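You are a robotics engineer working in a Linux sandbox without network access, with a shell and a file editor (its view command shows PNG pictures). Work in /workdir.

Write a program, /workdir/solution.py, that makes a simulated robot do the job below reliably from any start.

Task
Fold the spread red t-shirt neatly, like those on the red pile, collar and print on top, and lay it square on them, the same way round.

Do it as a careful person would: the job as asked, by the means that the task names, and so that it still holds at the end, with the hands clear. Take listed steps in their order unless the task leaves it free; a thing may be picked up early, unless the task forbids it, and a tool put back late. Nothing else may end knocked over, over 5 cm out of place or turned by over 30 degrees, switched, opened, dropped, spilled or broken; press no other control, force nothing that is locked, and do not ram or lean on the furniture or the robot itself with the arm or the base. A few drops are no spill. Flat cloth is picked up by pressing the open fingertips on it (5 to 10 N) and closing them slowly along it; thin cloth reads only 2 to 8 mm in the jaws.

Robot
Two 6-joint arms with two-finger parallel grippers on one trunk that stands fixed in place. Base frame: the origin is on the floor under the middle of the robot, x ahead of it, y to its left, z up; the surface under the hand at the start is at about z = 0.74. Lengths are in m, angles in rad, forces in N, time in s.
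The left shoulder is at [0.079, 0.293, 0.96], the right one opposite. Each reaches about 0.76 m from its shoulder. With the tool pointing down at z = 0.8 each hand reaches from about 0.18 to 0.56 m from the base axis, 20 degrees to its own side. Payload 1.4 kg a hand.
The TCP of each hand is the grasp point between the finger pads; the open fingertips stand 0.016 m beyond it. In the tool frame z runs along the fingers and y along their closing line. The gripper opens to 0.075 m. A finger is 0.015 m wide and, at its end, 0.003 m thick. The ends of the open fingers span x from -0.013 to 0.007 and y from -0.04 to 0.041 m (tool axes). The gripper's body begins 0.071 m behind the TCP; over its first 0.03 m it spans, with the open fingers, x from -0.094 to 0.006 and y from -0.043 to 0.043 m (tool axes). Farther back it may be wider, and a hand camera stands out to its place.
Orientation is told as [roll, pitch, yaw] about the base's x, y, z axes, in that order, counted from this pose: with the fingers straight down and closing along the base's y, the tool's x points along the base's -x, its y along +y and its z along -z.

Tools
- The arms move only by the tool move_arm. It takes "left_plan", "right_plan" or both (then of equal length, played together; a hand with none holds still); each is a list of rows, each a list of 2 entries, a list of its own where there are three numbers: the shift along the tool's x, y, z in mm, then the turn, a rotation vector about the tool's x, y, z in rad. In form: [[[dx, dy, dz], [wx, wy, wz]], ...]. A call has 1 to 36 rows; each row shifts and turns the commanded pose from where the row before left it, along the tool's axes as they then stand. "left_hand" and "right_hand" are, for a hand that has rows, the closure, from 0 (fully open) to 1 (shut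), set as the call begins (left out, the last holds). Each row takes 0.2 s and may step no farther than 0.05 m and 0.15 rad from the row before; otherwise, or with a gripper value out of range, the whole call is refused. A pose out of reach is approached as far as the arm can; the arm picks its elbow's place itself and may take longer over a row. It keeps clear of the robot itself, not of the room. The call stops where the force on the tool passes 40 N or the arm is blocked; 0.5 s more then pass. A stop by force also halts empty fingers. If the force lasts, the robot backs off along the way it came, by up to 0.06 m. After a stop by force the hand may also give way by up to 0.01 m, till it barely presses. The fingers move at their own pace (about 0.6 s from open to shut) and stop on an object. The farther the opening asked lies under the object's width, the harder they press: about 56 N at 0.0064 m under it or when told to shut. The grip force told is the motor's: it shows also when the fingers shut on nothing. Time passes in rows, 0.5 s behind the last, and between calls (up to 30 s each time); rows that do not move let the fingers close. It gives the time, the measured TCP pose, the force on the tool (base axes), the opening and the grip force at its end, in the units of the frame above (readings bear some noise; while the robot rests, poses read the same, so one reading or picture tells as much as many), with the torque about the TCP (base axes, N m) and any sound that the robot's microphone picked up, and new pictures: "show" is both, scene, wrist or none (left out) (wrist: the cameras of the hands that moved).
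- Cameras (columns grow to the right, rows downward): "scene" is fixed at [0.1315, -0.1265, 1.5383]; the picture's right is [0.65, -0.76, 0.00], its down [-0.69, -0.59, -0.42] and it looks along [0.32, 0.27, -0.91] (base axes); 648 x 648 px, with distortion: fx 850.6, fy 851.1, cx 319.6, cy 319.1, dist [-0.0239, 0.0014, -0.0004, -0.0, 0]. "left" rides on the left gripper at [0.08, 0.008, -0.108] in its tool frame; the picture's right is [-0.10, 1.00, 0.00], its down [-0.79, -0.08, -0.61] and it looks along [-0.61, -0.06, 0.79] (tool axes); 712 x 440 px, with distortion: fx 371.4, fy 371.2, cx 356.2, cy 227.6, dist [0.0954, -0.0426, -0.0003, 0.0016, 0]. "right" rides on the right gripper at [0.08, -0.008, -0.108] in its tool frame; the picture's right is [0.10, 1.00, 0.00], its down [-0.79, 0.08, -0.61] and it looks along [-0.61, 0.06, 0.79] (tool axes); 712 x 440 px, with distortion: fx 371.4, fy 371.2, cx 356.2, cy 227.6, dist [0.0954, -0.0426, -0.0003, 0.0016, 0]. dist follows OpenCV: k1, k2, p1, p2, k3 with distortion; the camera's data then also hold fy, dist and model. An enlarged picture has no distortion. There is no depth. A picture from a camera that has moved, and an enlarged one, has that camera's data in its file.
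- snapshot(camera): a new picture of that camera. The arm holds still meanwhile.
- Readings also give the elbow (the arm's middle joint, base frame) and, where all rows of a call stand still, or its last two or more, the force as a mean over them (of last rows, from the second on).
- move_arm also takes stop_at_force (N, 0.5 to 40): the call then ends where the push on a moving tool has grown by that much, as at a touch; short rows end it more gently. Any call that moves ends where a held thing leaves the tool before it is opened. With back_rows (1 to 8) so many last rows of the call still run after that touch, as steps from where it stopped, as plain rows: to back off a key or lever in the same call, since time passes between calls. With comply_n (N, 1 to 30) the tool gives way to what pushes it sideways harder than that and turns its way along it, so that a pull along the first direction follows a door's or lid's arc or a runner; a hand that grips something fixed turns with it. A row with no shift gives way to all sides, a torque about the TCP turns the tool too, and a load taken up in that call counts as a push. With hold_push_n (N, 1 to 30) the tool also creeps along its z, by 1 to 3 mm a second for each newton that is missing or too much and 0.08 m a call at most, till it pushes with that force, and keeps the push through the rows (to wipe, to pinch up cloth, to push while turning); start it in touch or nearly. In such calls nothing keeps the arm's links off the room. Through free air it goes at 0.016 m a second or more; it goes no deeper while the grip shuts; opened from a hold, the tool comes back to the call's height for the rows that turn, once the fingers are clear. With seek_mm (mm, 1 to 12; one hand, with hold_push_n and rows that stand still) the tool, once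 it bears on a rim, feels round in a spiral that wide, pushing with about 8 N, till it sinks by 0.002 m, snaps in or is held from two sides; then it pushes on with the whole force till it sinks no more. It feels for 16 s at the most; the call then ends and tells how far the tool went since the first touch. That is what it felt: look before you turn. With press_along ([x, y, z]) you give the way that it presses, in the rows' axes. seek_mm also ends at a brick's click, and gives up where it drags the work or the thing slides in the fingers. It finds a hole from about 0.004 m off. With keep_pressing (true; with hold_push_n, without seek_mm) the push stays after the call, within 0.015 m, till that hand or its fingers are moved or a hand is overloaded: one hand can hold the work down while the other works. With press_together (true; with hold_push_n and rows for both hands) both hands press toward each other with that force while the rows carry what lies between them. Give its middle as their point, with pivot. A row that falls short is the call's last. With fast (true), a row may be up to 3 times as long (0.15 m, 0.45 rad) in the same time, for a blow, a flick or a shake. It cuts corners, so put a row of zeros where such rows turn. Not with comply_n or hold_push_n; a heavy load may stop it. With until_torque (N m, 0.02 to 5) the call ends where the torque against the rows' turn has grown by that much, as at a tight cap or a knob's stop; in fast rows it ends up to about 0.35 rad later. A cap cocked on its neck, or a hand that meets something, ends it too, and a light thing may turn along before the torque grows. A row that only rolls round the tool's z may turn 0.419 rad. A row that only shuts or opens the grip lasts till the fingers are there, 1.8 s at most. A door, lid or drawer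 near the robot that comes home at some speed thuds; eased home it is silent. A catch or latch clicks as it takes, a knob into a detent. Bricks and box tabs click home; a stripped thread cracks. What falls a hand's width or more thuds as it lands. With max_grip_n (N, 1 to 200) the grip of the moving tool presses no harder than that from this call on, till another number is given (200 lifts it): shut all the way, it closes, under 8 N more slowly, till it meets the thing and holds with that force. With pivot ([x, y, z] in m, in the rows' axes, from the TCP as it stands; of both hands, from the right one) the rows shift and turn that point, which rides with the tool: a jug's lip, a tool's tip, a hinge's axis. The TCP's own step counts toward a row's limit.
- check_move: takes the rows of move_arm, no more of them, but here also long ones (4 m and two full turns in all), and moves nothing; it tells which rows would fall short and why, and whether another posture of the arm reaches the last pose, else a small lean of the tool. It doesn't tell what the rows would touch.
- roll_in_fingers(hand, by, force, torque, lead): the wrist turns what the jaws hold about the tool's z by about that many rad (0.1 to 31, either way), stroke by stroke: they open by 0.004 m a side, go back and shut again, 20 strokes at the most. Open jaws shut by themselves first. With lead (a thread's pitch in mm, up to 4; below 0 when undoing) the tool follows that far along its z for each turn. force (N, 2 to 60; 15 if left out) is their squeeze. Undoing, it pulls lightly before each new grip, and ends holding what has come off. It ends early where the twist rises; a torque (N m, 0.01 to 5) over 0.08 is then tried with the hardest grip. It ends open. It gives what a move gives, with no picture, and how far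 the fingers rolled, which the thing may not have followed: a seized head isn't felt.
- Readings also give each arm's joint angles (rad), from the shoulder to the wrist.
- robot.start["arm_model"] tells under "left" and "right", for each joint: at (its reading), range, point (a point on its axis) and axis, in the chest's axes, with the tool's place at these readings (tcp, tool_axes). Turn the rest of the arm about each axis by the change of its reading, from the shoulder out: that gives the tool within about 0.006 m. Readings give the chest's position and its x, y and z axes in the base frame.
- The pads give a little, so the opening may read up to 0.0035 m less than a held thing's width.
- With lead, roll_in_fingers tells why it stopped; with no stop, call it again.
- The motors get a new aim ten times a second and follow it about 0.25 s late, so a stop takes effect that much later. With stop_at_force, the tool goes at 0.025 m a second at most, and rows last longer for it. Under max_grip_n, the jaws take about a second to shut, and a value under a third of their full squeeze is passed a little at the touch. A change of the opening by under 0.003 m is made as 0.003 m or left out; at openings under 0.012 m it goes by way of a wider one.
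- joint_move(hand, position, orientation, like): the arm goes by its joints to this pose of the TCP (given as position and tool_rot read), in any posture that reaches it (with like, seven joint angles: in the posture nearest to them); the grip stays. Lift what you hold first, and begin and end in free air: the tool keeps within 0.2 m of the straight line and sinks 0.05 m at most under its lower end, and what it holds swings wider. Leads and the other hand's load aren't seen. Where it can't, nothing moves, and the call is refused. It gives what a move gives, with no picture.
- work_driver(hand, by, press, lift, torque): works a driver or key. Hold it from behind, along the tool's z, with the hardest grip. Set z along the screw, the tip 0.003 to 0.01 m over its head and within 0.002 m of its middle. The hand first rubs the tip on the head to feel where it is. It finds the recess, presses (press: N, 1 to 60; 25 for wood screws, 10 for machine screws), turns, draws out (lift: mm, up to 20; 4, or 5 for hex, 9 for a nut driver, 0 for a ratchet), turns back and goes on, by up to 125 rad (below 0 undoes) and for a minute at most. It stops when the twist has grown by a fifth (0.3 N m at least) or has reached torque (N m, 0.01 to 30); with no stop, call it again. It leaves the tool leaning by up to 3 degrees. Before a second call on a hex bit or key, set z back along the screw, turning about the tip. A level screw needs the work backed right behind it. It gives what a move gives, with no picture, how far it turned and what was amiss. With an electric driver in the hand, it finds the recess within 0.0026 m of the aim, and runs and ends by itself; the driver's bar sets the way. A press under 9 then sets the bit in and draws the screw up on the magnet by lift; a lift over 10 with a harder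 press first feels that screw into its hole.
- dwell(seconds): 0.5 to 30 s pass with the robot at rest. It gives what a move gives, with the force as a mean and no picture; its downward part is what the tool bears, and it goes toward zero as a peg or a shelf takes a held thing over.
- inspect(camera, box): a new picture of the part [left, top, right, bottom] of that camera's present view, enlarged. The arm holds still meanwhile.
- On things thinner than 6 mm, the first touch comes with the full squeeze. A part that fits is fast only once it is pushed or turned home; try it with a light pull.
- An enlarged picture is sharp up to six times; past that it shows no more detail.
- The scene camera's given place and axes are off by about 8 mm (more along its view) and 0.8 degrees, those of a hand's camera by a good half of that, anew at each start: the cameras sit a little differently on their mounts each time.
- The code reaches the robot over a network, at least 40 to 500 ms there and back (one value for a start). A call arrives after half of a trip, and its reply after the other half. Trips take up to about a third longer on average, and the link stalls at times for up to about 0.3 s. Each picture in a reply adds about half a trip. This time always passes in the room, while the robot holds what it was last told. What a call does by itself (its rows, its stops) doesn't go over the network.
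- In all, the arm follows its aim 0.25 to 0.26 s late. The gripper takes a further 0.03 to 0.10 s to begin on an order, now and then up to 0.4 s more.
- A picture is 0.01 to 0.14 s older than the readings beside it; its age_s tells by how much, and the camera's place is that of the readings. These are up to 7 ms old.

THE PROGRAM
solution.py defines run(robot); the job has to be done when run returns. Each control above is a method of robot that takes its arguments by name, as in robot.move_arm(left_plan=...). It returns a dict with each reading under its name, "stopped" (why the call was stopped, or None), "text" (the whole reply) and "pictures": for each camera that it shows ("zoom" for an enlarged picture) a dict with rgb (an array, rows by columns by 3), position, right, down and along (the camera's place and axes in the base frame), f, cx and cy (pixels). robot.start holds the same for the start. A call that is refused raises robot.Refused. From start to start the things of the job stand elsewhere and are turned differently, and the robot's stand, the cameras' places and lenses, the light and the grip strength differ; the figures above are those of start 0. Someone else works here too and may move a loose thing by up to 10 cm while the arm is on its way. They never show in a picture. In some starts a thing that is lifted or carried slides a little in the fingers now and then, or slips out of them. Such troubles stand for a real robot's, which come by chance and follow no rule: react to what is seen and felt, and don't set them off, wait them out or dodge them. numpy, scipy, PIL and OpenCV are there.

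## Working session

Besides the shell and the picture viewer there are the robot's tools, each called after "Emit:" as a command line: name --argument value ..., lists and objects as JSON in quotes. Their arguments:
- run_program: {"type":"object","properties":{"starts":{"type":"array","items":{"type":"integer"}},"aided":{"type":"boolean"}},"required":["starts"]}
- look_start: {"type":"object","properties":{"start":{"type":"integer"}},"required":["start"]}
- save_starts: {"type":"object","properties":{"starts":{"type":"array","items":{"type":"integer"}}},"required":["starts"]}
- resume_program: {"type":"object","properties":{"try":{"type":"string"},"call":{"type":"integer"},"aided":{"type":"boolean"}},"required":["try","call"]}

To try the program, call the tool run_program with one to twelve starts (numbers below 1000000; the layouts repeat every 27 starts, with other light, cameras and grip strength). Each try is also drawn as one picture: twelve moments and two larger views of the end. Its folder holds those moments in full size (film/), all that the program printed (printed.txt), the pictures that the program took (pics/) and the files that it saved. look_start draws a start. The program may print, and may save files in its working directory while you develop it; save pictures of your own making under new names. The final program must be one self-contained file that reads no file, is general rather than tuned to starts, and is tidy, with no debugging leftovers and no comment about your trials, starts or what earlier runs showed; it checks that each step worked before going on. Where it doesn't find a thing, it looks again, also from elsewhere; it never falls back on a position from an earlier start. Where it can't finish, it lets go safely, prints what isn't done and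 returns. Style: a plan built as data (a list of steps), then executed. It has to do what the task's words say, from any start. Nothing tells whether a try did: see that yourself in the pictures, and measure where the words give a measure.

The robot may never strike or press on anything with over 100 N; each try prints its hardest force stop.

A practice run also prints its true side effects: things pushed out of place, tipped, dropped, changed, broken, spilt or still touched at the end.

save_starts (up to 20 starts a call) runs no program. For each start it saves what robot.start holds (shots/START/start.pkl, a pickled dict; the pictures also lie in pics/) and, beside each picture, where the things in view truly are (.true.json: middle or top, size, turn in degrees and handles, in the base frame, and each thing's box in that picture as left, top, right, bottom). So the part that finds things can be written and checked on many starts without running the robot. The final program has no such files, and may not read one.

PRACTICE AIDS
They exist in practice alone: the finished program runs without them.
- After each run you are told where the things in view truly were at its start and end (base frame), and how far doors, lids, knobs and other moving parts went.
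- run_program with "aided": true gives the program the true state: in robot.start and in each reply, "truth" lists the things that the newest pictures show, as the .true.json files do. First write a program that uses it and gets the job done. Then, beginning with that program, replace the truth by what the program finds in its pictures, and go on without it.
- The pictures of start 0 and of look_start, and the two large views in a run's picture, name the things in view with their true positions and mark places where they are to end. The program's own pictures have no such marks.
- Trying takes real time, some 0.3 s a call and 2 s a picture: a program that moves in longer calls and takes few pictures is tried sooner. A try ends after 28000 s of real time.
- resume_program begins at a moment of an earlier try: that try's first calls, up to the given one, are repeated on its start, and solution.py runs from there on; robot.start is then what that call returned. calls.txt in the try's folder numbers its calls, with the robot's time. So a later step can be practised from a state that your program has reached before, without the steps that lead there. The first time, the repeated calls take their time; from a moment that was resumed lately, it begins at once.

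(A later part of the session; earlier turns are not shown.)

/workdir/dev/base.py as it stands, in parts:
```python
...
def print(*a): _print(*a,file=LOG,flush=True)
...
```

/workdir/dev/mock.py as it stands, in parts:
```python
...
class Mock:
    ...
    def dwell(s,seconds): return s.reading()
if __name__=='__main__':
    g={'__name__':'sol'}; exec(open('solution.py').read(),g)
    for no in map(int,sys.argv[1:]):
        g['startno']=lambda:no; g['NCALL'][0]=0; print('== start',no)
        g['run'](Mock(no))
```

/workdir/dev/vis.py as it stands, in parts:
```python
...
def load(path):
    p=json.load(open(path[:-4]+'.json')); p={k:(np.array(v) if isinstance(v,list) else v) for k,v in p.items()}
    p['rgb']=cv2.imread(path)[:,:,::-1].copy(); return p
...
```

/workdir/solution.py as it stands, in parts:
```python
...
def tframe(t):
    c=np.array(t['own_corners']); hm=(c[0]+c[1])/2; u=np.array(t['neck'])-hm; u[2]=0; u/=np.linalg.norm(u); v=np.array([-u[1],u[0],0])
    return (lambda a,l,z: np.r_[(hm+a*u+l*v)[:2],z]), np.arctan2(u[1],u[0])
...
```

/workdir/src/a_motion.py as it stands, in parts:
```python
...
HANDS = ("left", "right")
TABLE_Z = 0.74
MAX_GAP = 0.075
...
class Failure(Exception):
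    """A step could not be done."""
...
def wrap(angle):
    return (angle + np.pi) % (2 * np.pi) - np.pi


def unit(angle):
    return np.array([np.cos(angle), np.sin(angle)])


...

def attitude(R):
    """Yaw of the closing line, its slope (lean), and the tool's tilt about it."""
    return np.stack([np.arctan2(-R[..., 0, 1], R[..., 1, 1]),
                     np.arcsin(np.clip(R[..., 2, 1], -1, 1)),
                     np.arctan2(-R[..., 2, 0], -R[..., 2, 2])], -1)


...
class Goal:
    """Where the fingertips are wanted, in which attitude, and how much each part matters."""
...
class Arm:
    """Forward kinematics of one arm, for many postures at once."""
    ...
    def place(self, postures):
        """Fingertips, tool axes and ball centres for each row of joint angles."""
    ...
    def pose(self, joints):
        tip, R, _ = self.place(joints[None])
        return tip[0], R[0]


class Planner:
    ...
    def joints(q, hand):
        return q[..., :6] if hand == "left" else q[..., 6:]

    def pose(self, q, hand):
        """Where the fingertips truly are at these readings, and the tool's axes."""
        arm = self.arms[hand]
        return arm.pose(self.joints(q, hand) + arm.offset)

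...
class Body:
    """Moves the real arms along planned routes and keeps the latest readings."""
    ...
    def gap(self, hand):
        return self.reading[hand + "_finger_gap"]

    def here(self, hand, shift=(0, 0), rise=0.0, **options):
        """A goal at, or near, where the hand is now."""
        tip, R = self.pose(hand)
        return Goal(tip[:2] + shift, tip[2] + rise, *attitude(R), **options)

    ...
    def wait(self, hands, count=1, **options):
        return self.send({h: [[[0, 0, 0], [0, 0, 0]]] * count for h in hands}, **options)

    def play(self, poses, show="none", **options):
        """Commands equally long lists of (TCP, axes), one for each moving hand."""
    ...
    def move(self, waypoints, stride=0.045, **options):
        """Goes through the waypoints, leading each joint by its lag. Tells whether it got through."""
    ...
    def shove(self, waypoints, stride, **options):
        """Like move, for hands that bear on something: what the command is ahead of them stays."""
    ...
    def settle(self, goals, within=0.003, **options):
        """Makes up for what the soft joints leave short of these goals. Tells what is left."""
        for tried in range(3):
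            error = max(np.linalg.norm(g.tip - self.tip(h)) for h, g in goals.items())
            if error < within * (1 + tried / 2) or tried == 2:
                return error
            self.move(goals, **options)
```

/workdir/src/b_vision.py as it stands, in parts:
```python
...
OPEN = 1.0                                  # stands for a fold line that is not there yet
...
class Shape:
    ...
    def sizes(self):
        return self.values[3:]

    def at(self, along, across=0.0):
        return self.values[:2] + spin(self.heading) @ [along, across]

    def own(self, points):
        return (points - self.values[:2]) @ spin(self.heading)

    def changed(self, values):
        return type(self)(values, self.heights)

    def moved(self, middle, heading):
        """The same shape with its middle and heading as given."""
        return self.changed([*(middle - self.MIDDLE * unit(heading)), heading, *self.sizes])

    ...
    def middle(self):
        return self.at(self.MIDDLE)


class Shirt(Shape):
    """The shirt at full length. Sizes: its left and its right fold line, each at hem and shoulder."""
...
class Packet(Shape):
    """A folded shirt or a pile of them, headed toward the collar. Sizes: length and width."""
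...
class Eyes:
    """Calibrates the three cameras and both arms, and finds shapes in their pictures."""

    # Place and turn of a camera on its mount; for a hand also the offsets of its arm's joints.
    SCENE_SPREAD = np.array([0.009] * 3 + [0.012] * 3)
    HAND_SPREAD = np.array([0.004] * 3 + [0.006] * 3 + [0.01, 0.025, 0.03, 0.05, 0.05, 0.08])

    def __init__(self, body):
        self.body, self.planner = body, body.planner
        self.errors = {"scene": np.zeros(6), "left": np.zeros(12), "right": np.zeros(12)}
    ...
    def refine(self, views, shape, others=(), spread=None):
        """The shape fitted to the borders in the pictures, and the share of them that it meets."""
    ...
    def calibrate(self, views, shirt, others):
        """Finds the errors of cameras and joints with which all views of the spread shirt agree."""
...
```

```bash
cd /workdir && cat > src/c_job.py <<'EOF'


# ---------------------------------------------------------------- the job

PARK = {"left": Goal([0.33, 0.44], 0.95, yaw=-1.1, firm=0.05),
        "right": Goal([0.33, -0.44], 0.95, yaw=1.1, firm=0.05)}
SIGN = {"left": 1, "right": -1}
# Poses from which the left hand, and mirrored the right, view the spread shirt: along, across, z, yaw, tilt.
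SURVEY = [(0.20, 0.21, 0.90, -1.9, 0.3), (0.08, 0.17, 0.90, -0.9, 0.0), (0.07, 0.15, 0.85, 0.0, -0.1),
          (0.20, 0.14, 0.90, 1.0, 0.0), (0.30, 0.16, 0.84, -0.4, 0.1)]
T = dict(slow=0, drop=0.002, op=0.04, out=0.013, push=6, lift=0.05, side_op=0.06, sh_l=0.083, sh_stride=0.025, gain=0.004, top=0.97)


class Grip:
    """A pinch across the cloth's edge: its point, its outward direction, and which finger is outside."""

    def __init__(self, edge, outward, outer, z=TABLE_Z + 0.002, opening=None, tilt=0.0):
        self.outward, self.outer, self.z, self.tilt = outward, outer, z, tilt
        self.opening = opening or T["op"]
        self.middle = edge + unit(outward) * (T["out"] - self.opening / 2)

    def goal(self, rise, firm=1.0):
        return Goal(self.middle, self.z + rise, wrap(self.outward - self.outer * np.pi / 2),
                    -self.outer * T["drop"] / self.opening, self.tilt, care=(2, 30, 0.5), firm=firm)


class Job:
    def __init__(self, robot):
        self.body = Body(robot)
        self.eyes = Eyes(self.body)
        self.shirt = None
        self.pile = None

    # ------------------------------------------------------------ looking

    def glance(self, goals, show="wrist", **options):
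        self.body.move(goals, show=show, **options)
        return self.eyes.views()

    def look(self):
        """Takes the arms aside and finds the shirt anew."""
        views = self.glance(PARK, show="both")
        found = self.eyes.search(views, self.shirt, 0.2, 0.64, [self.pile])
        self.shirt, share = self.eyes.refine(views, found, [self.pile])
        NOTE(self, "look", share)
        return share

    def look_down(self, place):
        return self.glance({"right": Goal(place, 0.96, tilt=-0.45, firm=0.1)}, gaps={"right": MAX_GAP})

    def survey(self):
        pile_views = self.glance({"left": PARK["left"], "right": Goal([0.3, -0.46], 0.96, tilt=-0.45, firm=0.1)}, show="both")
        views = list(pile_views)
        self.shirt = self.eyes.search(views, Shirt([0.22, 0, 0] + [OPEN] * 4, (TABLE_Z + 0.002,)), 0.35, 0.8)
        self.pile = self.eyes.search(views, Packet([0.35, -0.46, 0, 0.244, 0.215], (0.748, 0.775)), 0.3, 0.32, [self.shirt])
        for along, across, z, yaw, tilt in SURVEY:
            x, y = self.shirt.at(along)
            views += self.glance({h: Goal([max(x, 0.29), np.clip(y, -0.08, 0.08) + s * across], z, s * yaw, 0, tilt, firm=0.1)
                                  for h, s in SIGN.items()})
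        self.shirt, worst = self.eyes.calibrate(views, self.shirt, [self.pile])
        self.pile, share = self.eyes.refine(pile_views, self.pile, [self.shirt])
        self.body.planner.obstacles = [(np.r_[self.pile.middle, TABLE_Z], np.r_[self.pile.sizes / 2, 0.045])]
        NOTE(self, "survey", worst, share, np.degrees(self.eyes.errors["left"][6:]), np.degrees(self.eyes.errors["right"][6:]))

    # ------------------------------------------------------------ handling cloth

    def slide(self, spots, middle, heading, top):
        """Presses a shut hand on each spot (along, across, yaw midway) and slides the shirt to a new place."""
        body, shirt = self.body, self.shirt
        angle = wrap(heading - shirt.heading)
        goal = lambda hand, place, z, share, firm=1.0: Goal(
            place, z, spots[hand][2] + (share - 0.5) * angle, care=(1.5, 0.4, 0.4), firm=firm)
        body.move([{h: goal(h, shirt.at(*spots[h][:2]), top + rise, 0, firm) for h in spots}
                   for rise, firm in ((0.09, 0.1), (0.008, 1.0))], gaps={h: 0.006 for h in spots})
        for _ in range(3):
            before = {h: body.tip(h)[2] for h in spots}
            body.wait(spots, 4, hold_push_n=4)
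            if all(body.tip(h)[2] < TABLE_Z + 0.009 or before[h] - body.tip(h)[2] < 0.004 for h in spots):
                break
        held = {h: shirt.own(body.tip(h)[:2]) for h in spots}

        def stage(share):
            there = shirt.moved(shirt.middle + share * (middle - shirt.middle), shirt.heading + share * angle)
            return {h: goal(h, there.at(*held[h]), body.tip(h)[2], share) for h in spots}

        count = int(abs(angle) / 0.2) + 1
        body.shove([stage(i / count) for i in range(1, count + 1)], 0.02, hold_push_n=2)
        if max(np.linalg.norm(g.tip - body.tip(h)) for h, g in stage(1).items()) > 0.008:
            body.shove([stage(1)], 0.02, hold_push_n=2)
        body.move({h: body.here(h, rise=0.08, firm=0.3) for h in spots})
        self.shirt = shirt.moved(middle, heading)
        self.look()

    def pinch(self, grips):
        body = self.body
        body.move([{h: g.goal(rise, firm) for h, g in grips.items()} for rise, firm in ((0.09, 0.1), (0.016, 1.0))],
                  gaps={h: g.opening for h, g in grips.items()}, show="wrist")
        NOTE(self, "hover", self.eyes.refine(self.eyes.views(), self.shirt, [self.pile], np.r_[0.02, 0.02, 0.01, 0 * self.shirt.sizes])[0].values[:3])
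        body.settle({h: g.goal(0.014) for h, g in grips.items()}, within=0.004)
        body.wait(grips, 6, hold_push_n=T["push"])
        count = 4 if T["slow"] else 2
        poses = {}
        for hand, grip in grips.items():
            p, R = body.aim[hand]
            shift = np.r_[-unit(grip.outward) * (grip.opening - 0.006) / 2, 0]
            poses[hand] = [(p + shift * min(i / count, 1), R) for i in range(1, count + 3)]
        body.play(poses, hold_push_n=T["push"], gaps={h: 0 for h in grips}, show="both", **({"max_grip_n": 60} if T["slow"] else {}))
        self.shirt, share = self.eyes.refine(self.eyes.views(), self.shirt, [self.pile], np.r_[0.02, 0.02, 0.05, 0 * self.shirt.sizes])
        NOTE(self, "pinched", share, {h: self.shirt.own(body.tip(h)[:2]) for h in grips})
        return all(body.gap(h) > 0.0004 for h in grips)

    def release(self, shifts, gap=0.03):
        body = self.body
        body.wait(shifts, 2, gaps={h: gap for h in shifts})
        body.move([{h: body.here(h, shift, rise, firm=firm) for h, shift in shifts.items()}
                   for rise, firm in ((0.025, 0.5), (0.09, 0.1))])

    def hold(self, make):
        for _ in range(3):
            grips = make()
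            if self.pinch(grips):
                return grips
            self.release({h: unit(g.outward) * 0.012 for h, g in grips.items()})
            self.look()
        raise Failure("the cloth could not be pinched")

    # ------------------------------------------------------------ the steps

    def turn_sideways(self):
        y = max(0.02, self.pile.middle[1] + self.pile.sizes[1] / 2 + 0.335)
        self.slide({"left": (0.38, 0.16, -0.4), "right": (0.05, -0.15, 0.4)}, np.array([0.485, y]), np.pi / 2, TABLE_Z + 0.004)

    def fold_side(self, side):
        body = self.body
        line = self.pile.sizes[1] / 2 - 0.003
        places = {"right": (0.022, 0.182, 0.0, side), "left": (0.392, 0.249, 1.0, -side)}
        outward = lambda slant: self.shirt.heading + side * (np.pi / 2 - slant)
        self.hold(lambda: {h: Grip(self.shirt.at(along, side * across), outward(slant), outer)
                           for h, (along, across, slant, outer) in places.items()})
        shirt, way = self.shirt, []
        held = {h: shirt.own(body.tip(h)[:2]) * [1, side] for h in places}
        for t in np.linspace(0, np.pi, 11)[1:]:
            way.append({})
            for hand, (along, across) in held.items():
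                slant, outer = places[hand][2:]
                radius = across - line - T["gain"] / 2
                way[-1][hand] = Goal(shirt.at(along, side * (across - radius * (1 - np.cos(t)))),
                                     TABLE_Z + 0.008 + 0.008 * t / np.pi + 0.75 * radius * np.sin(t),
                                     wrap(outward(slant * np.cos(t)) - outer * np.pi / 2), care=(1, 1, 0.5))
        body.move(way, show="wrist")
        body.settle(way[-1], within=0.005)
        self.release({h: unit(outward(0)) * -0.012 for h in places})
        shirt.sizes[1 - side:3 - side] = line
        shirt.heights = (TABLE_Z + 0.002, TABLE_Z + 0.007)
        self.look()

    def draw_closer(self):
        self.slide({"left": (0.41, 0.07, -0.3), "right": (0.06, 0.07, 0.3)},
                   np.array([0.345, self.shirt.middle[1]]), np.pi / 2, TABLE_Z + 0.015)

    def turn_collar_near(self):
        self.slide({"left": (0.44, 0.0, -0.7), "right": (0.13, 0.0, 0.5)}, np.array([0.475, 0.0]), np.pi, TABLE_Z + 0.015)

    def fold_in_half(self):
        body = self.body
        grips = self.hold(lambda: {h: Grip(self.shirt.at(0.478, -s * T["sh_l"]), self.shirt.heading, -s, z=TABLE_Z + 0.004, tilt=0.45)
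                                   for h, s in SIGN.items()})
        held = {h: self.shirt.own(body.tip(h)[:2]) for h in HANDS}
        start = np.mean([a for a, _ in held.values()])

        def goals(along, z):
            return {h: Goal(self.shirt.at(along, held[h][1]), z, wrap(self.shirt.heading + s * np.pi / 2), 0, 0.5, care=(1, 1, 0.5))
                    for h, s in SIGN.items()}

        body.move([goals(start - 0.01, 0.78), goals(start - 0.01, 0.86), goals(start, T["top"])], stride=0.025, show="both")
        self.shirt = self.shirt.moved(self.shirt.at(Shirt.MIDDLE + 0.115), self.shirt.heading)
        self.shirt, share = self.eyes.refine(self.eyes.views(), self.shirt, [self.pile], np.r_[0.03, 0.01, 0.02, np.zeros(4)])
        NOTE(self, "lifted", share)
        end = 0.478 - start + 0.004
        body.move([goals(0.21, 0.965), goals(0.14, 0.92), goals(0.08, 0.85), goals(end + 0.025, 0.80)], stride=T["sh_stride"], show="both")
        self.shirt, share = self.eyes.refine(self.eyes.views(), self.shirt, [self.pile], np.r_[0.02, 0.005, 0.01, np.zeros(4)])
        NOTE(self, "over", share)
        body.move(goals(end, 0.762), stride=0.02)
        body.settle(goals(end, 0.762), within=0.005)
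        self.release({h: unit(self.shirt.heading) * -0.012 for h in HANDS})
        self.shirt = Packet([*self.shirt.at(0.117), wrap(self.shirt.heading + np.pi), *self.pile.sizes], (TABLE_Z + 0.004, TABLE_Z + 0.014))
        self.look()

    def find_pile(self):
        views = self.look_down(self.pile.middle - [0.03, 0])
        self.pile = self.eyes.search(views, self.pile, 0.15, 0.32, [self.shirt])
        self.pile, share = self.eyes.refine(views, self.pile, [self.shirt])
        NOTE(self, "pile", share)

    def bring_beside(self):
        y = max(-0.15, self.pile.middle[1] + 0.32)
        self.slide({"left": (0.0, 0.075, -1.2), "right": (0.0, -0.075, 1.2)}, np.array([self.pile.middle[0], y]), self.pile.heading, TABLE_Z + 0.025)

    def draw_on(self):
        body, pile = self.body, self.pile
        self.hold(lambda: {"right": Grip(self.shirt.at(0, -self.shirt.sizes[1] / 2), self.shirt.heading - np.pi / 2, -1,
                                         z=TABLE_Z + 0.012, opening=T["side_op"])})
        along, across = self.shirt.own(body.tip("right")[:2])
        top, side = 0.781, pile.sizes[1] / 2
        goal = lambda l, z: {"right": Goal(pile.at(along, l), z, pile.heading, care=(3, 3, 1))}
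        way = [goal(side + 0.07, top + 0.01), goal(side + 0.01, top + T["lift"]), goal(-0.02, top + T["lift"]), goal(across, top + 0.014)]
        if pile.own(body.tip("right")[:2])[1] > side + 0.15:
            way.insert(0, goal(side + 0.13, TABLE_Z + 0.02))
        body.move([{"right": body.here("right", rise=0.015)}] + way, stride=0.025, show="wrist")
        body.settle(way[-1])
        self.release({"right": unit(pile.heading - np.pi / 2) * 0.012}, gap=0.04)

    def inspect(self):
        self.look_down(self.pile.middle - [0.03, 0])
        self.glance({"right": Goal(self.pile.middle + [0.0, 0.12], 0.95, yaw=-1.2, tilt=-0.1, firm=0.1)}, gaps={"right": 0.0})
        NOTE(self, "end")


PLAN = [("find the shirt and the pile", Job.survey, ()),
        ("turn the shirt sideways", Job.turn_sideways, ()),
        ("fold the near side in", Job.fold_side, (1,)),
        ("draw the shirt closer", Job.draw_closer, ()),
        ("fold the far side in", Job.fold_side, (-1,)),
        ("turn the collar toward the robot", Job.turn_collar_near, ()),
        ("fold the chest over", Job.fold_in_half, ()),
        ("bring it beside the pile", Job.bring_beside, ()),
        ("look for the pile", Job.find_pile, ()),
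        ("draw it onto the pile", Job.draw_on, ()),
        ("inspect", Job.inspect, ())]


def run(robot):
    job = Job(robot)
    for name, step, arguments in PLAN:
        NOTE(job, "=== " + name)
        try:
            step(job, *arguments)
        except Failure as failure:
            print("Not done:", name, "-", failure)
            return
EOF
cat > dev/wrap.py <<'EOF'


# ======================= dev only
import os,re,pickle,sys
np.set_printoptions(precision=3,suppress=True,linewidth=220)
LOG=open('log.txt','w') if os.path.exists('.link') else sys.stdout
def log(*a): print(*a,file=LOG,flush=True)
def startno():
    m=re.findall(r'start(\d+)',os.getcwd()); return int(m[-1]) if m else -1
class Proxy:
    def __init__(s,robot): s.r=robot; s.start=robot.start; s.Refused=robot.Refused; s.n=0; s.truth={}; s.job=None; s.np=0
    def move_arm(s,**kw):
        o=s.r.move_arm(**kw); s.n+=1
        for t in o.get('truth') or []: s.truth[t['name']+str(round(t['centre'][2],2) if 'folded' in t['name'] else '')]=t
        hands=[h for h in HANDS if h+'_plan' in kw]; PL=s.job.body.planner
        q=np.concatenate([np.array(o[h+'_joint angles'])[Arm.JOINTS] for h in HANDS])
        log(f"#{s.n} [{o['time']:.1f}] n={len(kw[hands[0]+'_plan'])}",' '.join(f"{k}={round(v,2) if isinstance(v,float) else v}" for k,v in kw.items() if v!='none' and 'plan' not in k),
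            ' | '.join(f"{h[0]} {PL.pose(q,h)[0]} a{attitude(PL.pose(q,h)[1]).round(2)} F{np.round(o[h+'_force']).astype(int).tolist()} g{o[h+'_finger_gap']} {o[h+'_gripper_force']}" for h in hands))
        for l in o['text'].split('\n'):
            if l.strip() and not any(l.startswith(k) for k in('time','left_','right_','chest','left joints','right joints')): log('      >',l)
        if o.get('pictures'):
            s.np+=1
            if os.path.exists('.link'):
                os.makedirs('v',exist_ok=True)
                for k,p in o['pictures'].items(): cv2.imwrite(f'v/{s.n:03d}_{k}.png',np.asarray(p['rgb'])[:,:,::-1])
                pickle.dump(dict({k:v for k,v in o.items() if k!='pictures'},pictures={k:{a:b for a,b in p.items() if a!='rgb'} for k,p in o['pictures'].items()}),open(f'v/{s.n:03d}.pkl','wb'))
        return o
def NOTE(job,what,*a):
    px=job.body.robot
    if os.path.exists('.link'):
        os.makedirs('v',exist_ok=True)
        pickle.dump(dict(what=what,n=px.n,errors=job.eyes.errors,shapes=[None if s is None else (type(s).__name__,s.values,s.heights) for s in (job.shirt,job.pile)],truth=px.truth),open('v/notes.pkl','ab'))
    if what.startswith('==='): log(what); return
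    log('  *',what,*[round(x,4) if isinstance(x,float) else x for x in a],'shirt',job.shirt.values,*(['pile',job.pile.values] if what in('survey','pile') else []))
    t=px.truth.get('small red t-shirt')
    if t and what!='hover':
        log('    truth in own frame: own',np.round([job.shirt.own(np.array(c[:2])) for c in t['own_corners']],3).tolist(),'neck',job.shirt.own(np.array(t['neck'][:2])),'top',t['top_z'],*(['corners',np.round([job.shirt.own(np.array(c[:2])) for c in t['corners']],3).tolist()] if isinstance(job.shirt,Packet) else []))
    if what in('survey','pile','end'): log('    truth pile',[(t['centre'],t['yaw']) for k,t in px.truth.items() if 'folded' in k])
    if what=='end' and t: log('    truth end',t)
_run=run; _init=Job.__init__
def _new(self,robot): _init(self,robot); robot.job=self
Job.__init__=_new
def run(robot):
    no=startno(); T.update(VARIANTS[no%len(VARIANTS)] if not isinstance(VARIANTS,dict) else VARIANTS.get(no,{})); log('variant',T)
    _run(Proxy(robot))
EOF
cat > dev/mock2.py <<'EOF'
# kinematic dry run with a fake, ideal Eyes
import sys,pickle,json,numpy as np,time
sys.path.insert(0,'dev')
from mock import Mock
src=open('solution.py').read()
for no in map(int,sys.argv[1:]):
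    g={'__name__':'sol'}; exec(src,g); g['startno']=lambda:no
    m=Mock(no); T=m.start.pop('truth')+json.load(open(f'shots/{no%27}/pics/000_scene.true.json'))['things']
    t=[t for t in T if 'small' in t['name']][0]; c=np.array(t['own_corners']); hm=(c[0]+c[1])/2; u=np.array(t['neck'])-hm
    p=([t['centre'][:2] for t in T if 'folded' in t['name']]+[[0.332,-0.511]])[0]
    E=g['Eyes']; m.start['pictures']={}
    def search(self,views,e,reach,swing,others=()):
        if isinstance(e,g['Shirt']) and reach>0.3: return e.changed([hm[0],hm[1],np.arctan2(u[1],u[0]),*e.sizes])
        if isinstance(e,g['Packet']) and reach>0.25: return e.changed([*p,0,*e.sizes])
        return e
    E.search=search; E.refine=lambda s,v,sh,*a,**k:(sh,1.0); E.calibrate=lambda s,v,sh,o:(sh,0.001); E.views=lambda s:[]
    PL=g['Planner']; _route=PL.route
    def route(self,way,q,stride):
        out=_route(self,way,q,stride)
        for h,go in way[-1].items():
            tip,R=self.pose(out[-1],h); e=np.linalg.norm(tip-go.tip); a=g['wrap'](g['attitude'](R)-go.angles)
            if (go.firm>=0.5 and e>0.003) or abs(a[0])>0.2 or (go.care[1]>10 and abs(a[1])>0.02): print('      !! miss',h,go.tip,round(e,4),a.round(2))
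        B=[self.arms[h].place(self.joints(np.array(out),h))[2] for h in g['HANDS']]; r=g['RADII']
        d=(np.linalg.norm(B[0][:,:,None]-B[1][:,None],axis=-1)-r[:,None]-r[None]).min()
        if d<0.036: print('      !! arms near',round(d,3))
        return out
    PL.route=route
    print('== start',no); t0=time.process_time(); g['run'](m); print('cpu',round(time.process_time()-t0,1),'sim',round(m.t))
EOF
cat > mk.sh <<'EOF'
#!/bin/bash
# dev build: mk.sh 'VARIANTS=...'
cd /workdir; cat src/a_motion.py src/b_vision.py src/c_job.py dev/wrap.py > solution.py; echo "${1:-VARIANTS=[{\}]}" >> solution.py
EOF
chmod +x mk.sh; ./mk.sh; tail -1 solution.py; OMP_NUM_THREADS=1 python3 dev/mock2.py 2 2>&1 | grep -v '  \*' | sed 's/ F\[0, 0, 0\]//g' | cut -c1-190
```

```text
VARIANTS=[{}]
== start 2
variant {'slow': 0, 'drop': 0.002, 'op': 0.04, 'out': 0.013, 'push': 6, 'lift': 0.05, 'side_op': 0.06, 'sh_l': 0.083, 'sh_stride': 0.025, 'gain': 0.004, 'top': 0.97}
=== find the shirt and the pile
#1 [2.4] n=9 show=both l [0.33  0.44  0.953] a[-1.1   0.01  0.  ] g0.075 0.1 | r [ 0.3   -0.462  0.959] a[ 0.06 -0.13 -0.23] g0.075 0.0
#2 [5.8] n=14 show=wrist l [0.43  0.216 0.893] a[-1.9  -0.01  0.31] g0.075 0.1 | r [ 0.432 -0.198  0.9  ] a[ 1.9  -0.01  0.3 ] g0.075 0.0
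#3 [8.0] n=8 show=wrist l [0.309 0.173 0.902] a[-0.9   0.01 -0.  ] g0.075 0.1 | r [ 0.309 -0.172  0.902] a[ 0.9  -0.01 -0.  ] g0.075 0.0
#4 [10.2] n=8 show=wrist l [0.301 0.15  0.845] a[ 0.   -0.   -0.12] g0.075 0.1 | r [ 0.301 -0.149  0.845] a[-0.    0.   -0.12] g0.075 0.0
#5 [12.4] n=8 show=wrist l [0.433 0.148 0.903] a[ 1.   -0.01  0.01] g0.075 0.1 | r [ 0.433 -0.132  0.903] a[-1.    0.01  0.01] g0.075 0.0
#6 [15.2] n=11 show=wrist l [0.529 0.172 0.84 ] a[-0.41 -0.01  0.11] g0.075 0.1 | r [ 0.529 -0.144  0.84 ] a[0.41 0.01 0.12] g0.075 0.0
    truth pile []
=== turn the shirt sideways
#7 [18.2] n=12 left_hand=0.92 right_hand=0.92 l [0.602 0.177 0.752] a[-1.16  0.17  0.14] g0.006 0.1 | r [ 0.287 -0.152  0.749] a[-0.36 -0.03 -0.01] g0.006 0.0
#8 [19.6] n=4 hold_push_n=4 l [0.602 0.177 0.752] a[-1.16  0.17  0.14] g0.006 0.1 | r [ 0.287 -0.152  0.749] a[-0.36 -0.03 -0.01] g0.006 0.0
#9 [25.0] n=24 hold_push_n=2 l [0.327 0.146 0.752] a[ 0.35  0.   -0.01] g0.006 0.1 | r [ 0.636 -0.188  0.752] a[ 1.16 -0.26  0.2 ] g0.006 0.0
#10 [26.0] n=2  l [0.329 0.145 0.84 ] a[ 0.36 -0.01 -0.  ] g0.006 0.1 | r [ 0.637 -0.186  0.84 ] a[ 1.17 -0.31  0.24] g0.006 0.0
#11 [28.8] n=11 show=both l [0.33  0.441 0.947] a[-1.1  -0.01 -0.01] g0.006 0.1 | r [ 0.327 -0.44   0.947] a[ 1.09  0.   -0.  ] g0.006 0.0
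=== fold the near side in
#12 [33.4] n=20 show=wrist right_hand=0.47 left_hand=0.47 l [0.242 0.151 0.756] a[-2.41  0.05  0.47] g0.04 0.1 | r [ 0.31  -0.213  0.754] a[ 1.57 -0.04 -0.  ] g0.04 0.0
#13 [35.2] n=6 hold_push_n=6 l [0.242 0.151 0.756] a[-2.41  0.05  0.47] g0.04 0.1 | r [ 0.31  -0.213  0.754] a[ 1.57 -0.04 -0.  ] g0.04 0.0
#14 [36.6] n=4 show=both hold_push_n=6 right_hand=1.0 left_hand=1.0 l [0.251 0.136 0.756] a[-2.41  0.05  0.47] g0.003 0.1 | r [ 0.327 -0.213  0.754] a[ 1.57 -0.04 -0.  ] g0.003 0.0
#15 [41.6] n=22 show=wrist l [0.506 0.14  0.756] a[-0.56  0.01  0.01] g0.003 0.1 | r [ 0.436 -0.211  0.758] a[ 1.57 -0.01  0.01] g0.003 0.0
#16 [42.4] n=1  l [0.502 0.134 0.756] a[-0.58 -0.01  0.01] g0.003 0.1 | r [ 0.425 -0.215  0.755] a[ 1.57  0.01 -0.01] g0.003 0.0
#17 [43.4] n=2 right_hand=0.6 left_hand=0.6 l [0.502 0.134 0.756] a[-0.58 -0.01  0.01] g0.03 0.1 | r [ 0.425 -0.215  0.755] a[ 1.57  0.01 -0.01] g0.03 0.0
#18 [44.6] n=3  l [0.517 0.135 0.856] a[-0.58  0.01  0.09] g0.03 0.1 | r [ 0.442 -0.215  0.854] a[ 1.57 -0.02 -0.  ] g0.03 0.0
#19 [47.0] n=9 show=both l [0.326 0.439 0.95 ] a[-1.1  -0.01 -0.02] g0.03 0.1 | r [ 0.329 -0.439  0.951] a[ 1.1 -0.  -0. ] g0.03 0.0
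=== draw the shirt closer
#20 [49.4] n=9 left_hand=0.92 right_hand=0.92 l [0.415 0.175 0.758] a[-0.3   0.   -0.03] g0.006 0.1 | r [ 0.408 -0.175  0.753] a[ 0.3  -0.   -0.04] g0.006 0.0
#21 [50.8] n=4 hold_push_n=4 l [0.415 0.175 0.758] a[-0.3   0.   -0.03] g0.006 0.1 | r [ 0.408 -0.175  0.753] a[ 0.3  -0.   -0.04] g0.006 0.0
#22 [52.8] n=7 hold_push_n=2 l [0.275 0.175 0.756] a[-0.3   0.   -0.04] g0.006 0.1 | r [ 0.268 -0.175  0.751] a[ 0.3   0.01 -0.09] g0.006 0.0
#23 [53.8] n=2  l [0.28  0.174 0.843] a[-0.3   0.   -0.01] g0.006 0.1 | r [ 0.274 -0.174  0.838] a[ 0.3   0.02 -0.06] g0.006 0.0
#24 [55.8] n=7 show=both l [0.33  0.441 0.945] a[-1.1  -0.02 -0.01] g0.006 0.1 | r [ 0.33  -0.441  0.945] a[ 1.1   0.02 -0.01] g0.006 0.0
=== fold the far side in
#25 [58.6] n=11 show=wrist right_hand=0.47 left_hand=0.47 l [0.591 0.151 0.755] a[-0.57 -0.04  0.28] g0.04 0.1 | r [ 0.517 -0.214  0.752] a[ 1.57  0.06 -0.01] g0.04 0.0
#26 [59.6] n=2  l [0.588 0.151 0.756] a[-0.57 -0.06  0.28] g0.04 0.1 | r [ 0.526 -0.212  0.764] a[1.57 0.03 0.01] g0.04 0.0
#27 [60.6] n=2  l [0.592 0.152 0.757] a[-0.57 -0.04  0.29] g0.04 0.1 | r [ 0.514 -0.215  0.748] a[ 1.57  0.07 -0.01] g0.04 0.0
#28 [62.4] n=6 hold_push_n=6 l [0.592 0.152 0.757] a[-0.57 -0.04  0.29] g0.04 0.1 | r [ 0.514 -0.215  0.748] a[ 1.57  0.07 -0.01] g0.04 0.0
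#29 [63.8] n=4 show=both hold_push_n=6 right_hand=1.0 left_hand=1.0 l [0.582 0.137 0.757] a[-0.57 -0.04  0.28] g0.003 0.1 | r [ 0.497 -0.215  0.748] a[ 1.57  0.07 -0.01] g0.003 0.0
#30 [68.6] n=21 show=wrist l [0.316 0.139 0.755] a[-2.58 -0.01  0.02] g0.003 0.1 | r [ 0.405 -0.214  0.753] a[ 1.57 -0.   -0.01] g0.003 0.0
#31 [69.6] n=2 right_hand=0.6 left_hand=0.6 l [0.316 0.139 0.755] a[-2.58 -0.01  0.02] g0.03 0.1 | r [ 0.405 -0.214  0.753] a[ 1.57 -0.   -0.01] g0.03 0.0
#32 [70.8] n=3  l [0.308 0.136 0.853] a[-2.57  0.02  0.01] g0.03 0.1 | r [ 0.399 -0.213  0.852] a[ 1.57 -0.03  0.  ] g0.03 0.0
#33 [74.6] n=16 show=both l [0.33  0.442 0.948] a[-1.09 -0.   -0.01] g0.03 0.1 | r [ 0.33  -0.442  0.946] a[ 1.1   0.01 -0.01] g0.03 0.0
=== turn the collar toward the robot
#34 [78.8] n=18 left_hand=0.92 right_hand=0.92 l [0.341 0.207 0.76 ] a[-1.49 -0.02 -0.02] g0.006 0.1 | r [ 0.342 -0.108  0.757] a[-0.29 -0.03 -0.01] g0.006 0.0
#35 [80.2] n=4 hold_push_n=4 l [0.341 0.207 0.76 ] a[-1.49 -0.02 -0.02] g0.006 0.1 | r [ 0.342 -0.108  0.757] a[-0.29 -0.03 -0.01] g0.006 0.0
      !! arms near 0.035
#36 [84.4] n=18 hold_push_n=2 l [ 0.288 -0.004  0.761] a[ 0.08 -0.08  0.02] g0.006 0.1 | r [ 0.603 -0.003  0.761] a[ 1.29 -0.29  0.39] g0.006 0.0
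      !! arms near 0.035
#37 [85.4] n=2  l [ 0.293 -0.007  0.85 ] a[ 0.1  -0.15  0.05] g0.006 0.1 | r [ 0.605 -0.003  0.849] a[ 1.29 -0.32  0.45] g0.006 0.0
#38 [88.4] n=12 show=both l [0.332 0.441 0.949] a[-1.11 -0.   -0.01] g0.006 0.1 | r [ 0.329 -0.44   0.952] a[ 1.1  -0.02 -0.01] g0.006 0.0
=== fold the chest over
#39 [91.2] n=11 show=wrist left_hand=0.47 right_hand=0.47 l [0.257 0.086 0.755] a[-1.57  0.04  0.43] g0.04 0.1 | r [ 0.254 -0.082  0.755] a[ 1.57 -0.03  0.44] g0.04 0.0
#40 [92.0] n=1  l [0.262 0.08  0.764] a[-1.57  0.07  0.46] g0.04 0.1 | r [ 0.263 -0.082  0.763] a[ 1.57 -0.07  0.45] g0.04 0.0
#41 [92.8] n=1  l [0.256 0.086 0.753] a[-1.57  0.03  0.44] g0.04 0.1 | r [ 0.255 -0.084  0.753] a[ 1.57 -0.03  0.44] g0.04 0.0
#42 [94.6] n=6 hold_push_n=6 l [0.256 0.086 0.753] a[-1.57  0.03  0.44] g0.04 0.1 | r [ 0.255 -0.084  0.753] a[ 1.57 -0.03  0.44] g0.04 0.0
#43 [96.0] n=4 show=both hold_push_n=6 left_hand=1.0 right_hand=1.0 l [0.273 0.086 0.753] a[-1.57  0.03  0.44] g0.003 0.1 | r [ 0.272 -0.085  0.753] a[ 1.57 -0.03  0.44] g0.003 0.0
#44 [98.8] n=11 show=both l [0.273 0.084 0.974] a[-1.57  0.01  0.51] g0.003 0.1 | r [ 0.273 -0.083  0.974] a[ 1.57 -0.01  0.51] g0.003 0.0
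#45 [102.8] n=17 show=both l [0.566 0.086 0.799] a[-1.57  0.01  0.52] g0.003 0.1 | r [ 0.566 -0.084  0.799] a[ 1.57 -0.01  0.52] g0.003 0.0
#46 [104.0] n=3  l [0.592 0.085 0.762] a[-1.55  0.06  0.57] g0.003 0.1 | r [ 0.592 -0.084  0.762] a[ 1.55 -0.06  0.57] g0.003 0.0
#47 [105.0] n=2 left_hand=0.6 right_hand=0.6 l [0.592 0.085 0.762] a[-1.55  0.06  0.57] g0.03 0.1 | r [ 0.592 -0.084  0.762] a[ 1.55 -0.06  0.57] g0.03 0.0
#48 [106.2] n=3  l [0.605 0.086 0.862] a[-1.5   0.16  0.6 ] g0.03 0.1 | r [ 0.605 -0.084  0.862] a[ 1.5  -0.16  0.6 ] g0.03 0.0
#49 [109.0] n=11 show=both l [0.328 0.441 0.948] a[-1.11 -0.01 -0.01] g0.03 0.1 | r [ 0.328 -0.441  0.948] a[ 1.11  0.01 -0.01] g0.03 0.0
=== bring it beside the pile
      !! arms near 0.035
#50 [112.4] n=14 left_hand=0.92 right_hand=0.92 l [0.504 0.074 0.771] a[-1.2  -0.13  0.39] g0.006 0.1 | r [ 0.504 -0.074  0.771] a[1.2  0.13 0.39] g0.006 0.0
#51 [113.8] n=4 hold_push_n=4 l [0.504 0.074 0.771] a[-1.2  -0.13  0.39] g0.006 0.1 | r [ 0.504 -0.074  0.771] a[1.2  0.13 0.39] g0.006 0.0
      !! arms near 0.035
#52 [116.6] n=11 hold_push_n=2 l [ 0.338 -0.068  0.77 ] a[-1.21 -0.08  0.32] g0.006 0.1 | r [ 0.337 -0.214  0.771] a[1.19 0.41 0.27] g0.006 0.0
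      !! arms near 0.035
#53 [117.8] n=3  l [ 0.338 -0.069  0.86 ] a[-1.21 -0.07  0.34] g0.006 0.1 | r [ 0.338 -0.213  0.86 ] a[1.19 0.39 0.28] g0.006 0.0
#54 [120.8] n=12 show=both l [0.329 0.442 0.949] a[-1.1  -0.   -0.02] g0.006 0.1 | r [ 0.33  -0.442  0.952] a[ 1.1  -0.01 -0.01] g0.006 0.0
=== look for the pile
#55 [123.0] n=8 show=wrist right_hand=0.0 r [ 0.301 -0.46   0.955] a[ 0.06 -0.12 -0.24] g0.075 0.0
    truth pile []
=== draw it onto the pile
#56 [125.2] n=8 show=wrist right_hand=0.2 r [ 0.327 -0.229  0.765] a[ 0.    0.03 -0.02] g0.06 0.0
#57 [126.0] n=1  r [ 0.335 -0.234  0.77 ] a[-0.    0.03  0.01] g0.06 0.0
#58 [127.8] n=6 hold_push_n=6 r [ 0.335 -0.234  0.77 ] a[-0.    0.03  0.01] g0.06 0.0
#59 [129.2] n=4 show=both hold_push_n=6 right_hand=1.0 r [ 0.335 -0.206  0.77 ] a[-0.    0.03  0.01] g0.003 0.0
#60 [133.2] n=17 show=wrist r [ 0.337 -0.527  0.794] a[ 0.  0. -0.] g0.003 0.0
#61 [134.2] n=2 right_hand=0.47 r [ 0.337 -0.527  0.794] a[ 0.  0. -0.] g0.04 0.0
#62 [135.4] n=3  r [ 0.337 -0.54   0.892] a[ 0.   -0.01  0.01] g0.04 0.0
=== inspect
#63 [136.8] n=4 show=wrist right_hand=0.0 r [ 0.3   -0.458  0.957] a[ 0.06 -0.12 -0.23] g0.075 0.0
#64 [139.4] n=10 show=wrist right_hand=1.0 r [ 0.334 -0.34   0.95 ] a[-1.2   0.01 -0.11] g0.003 0.0
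    truth pile []
cpu 3.4 sim 139
```

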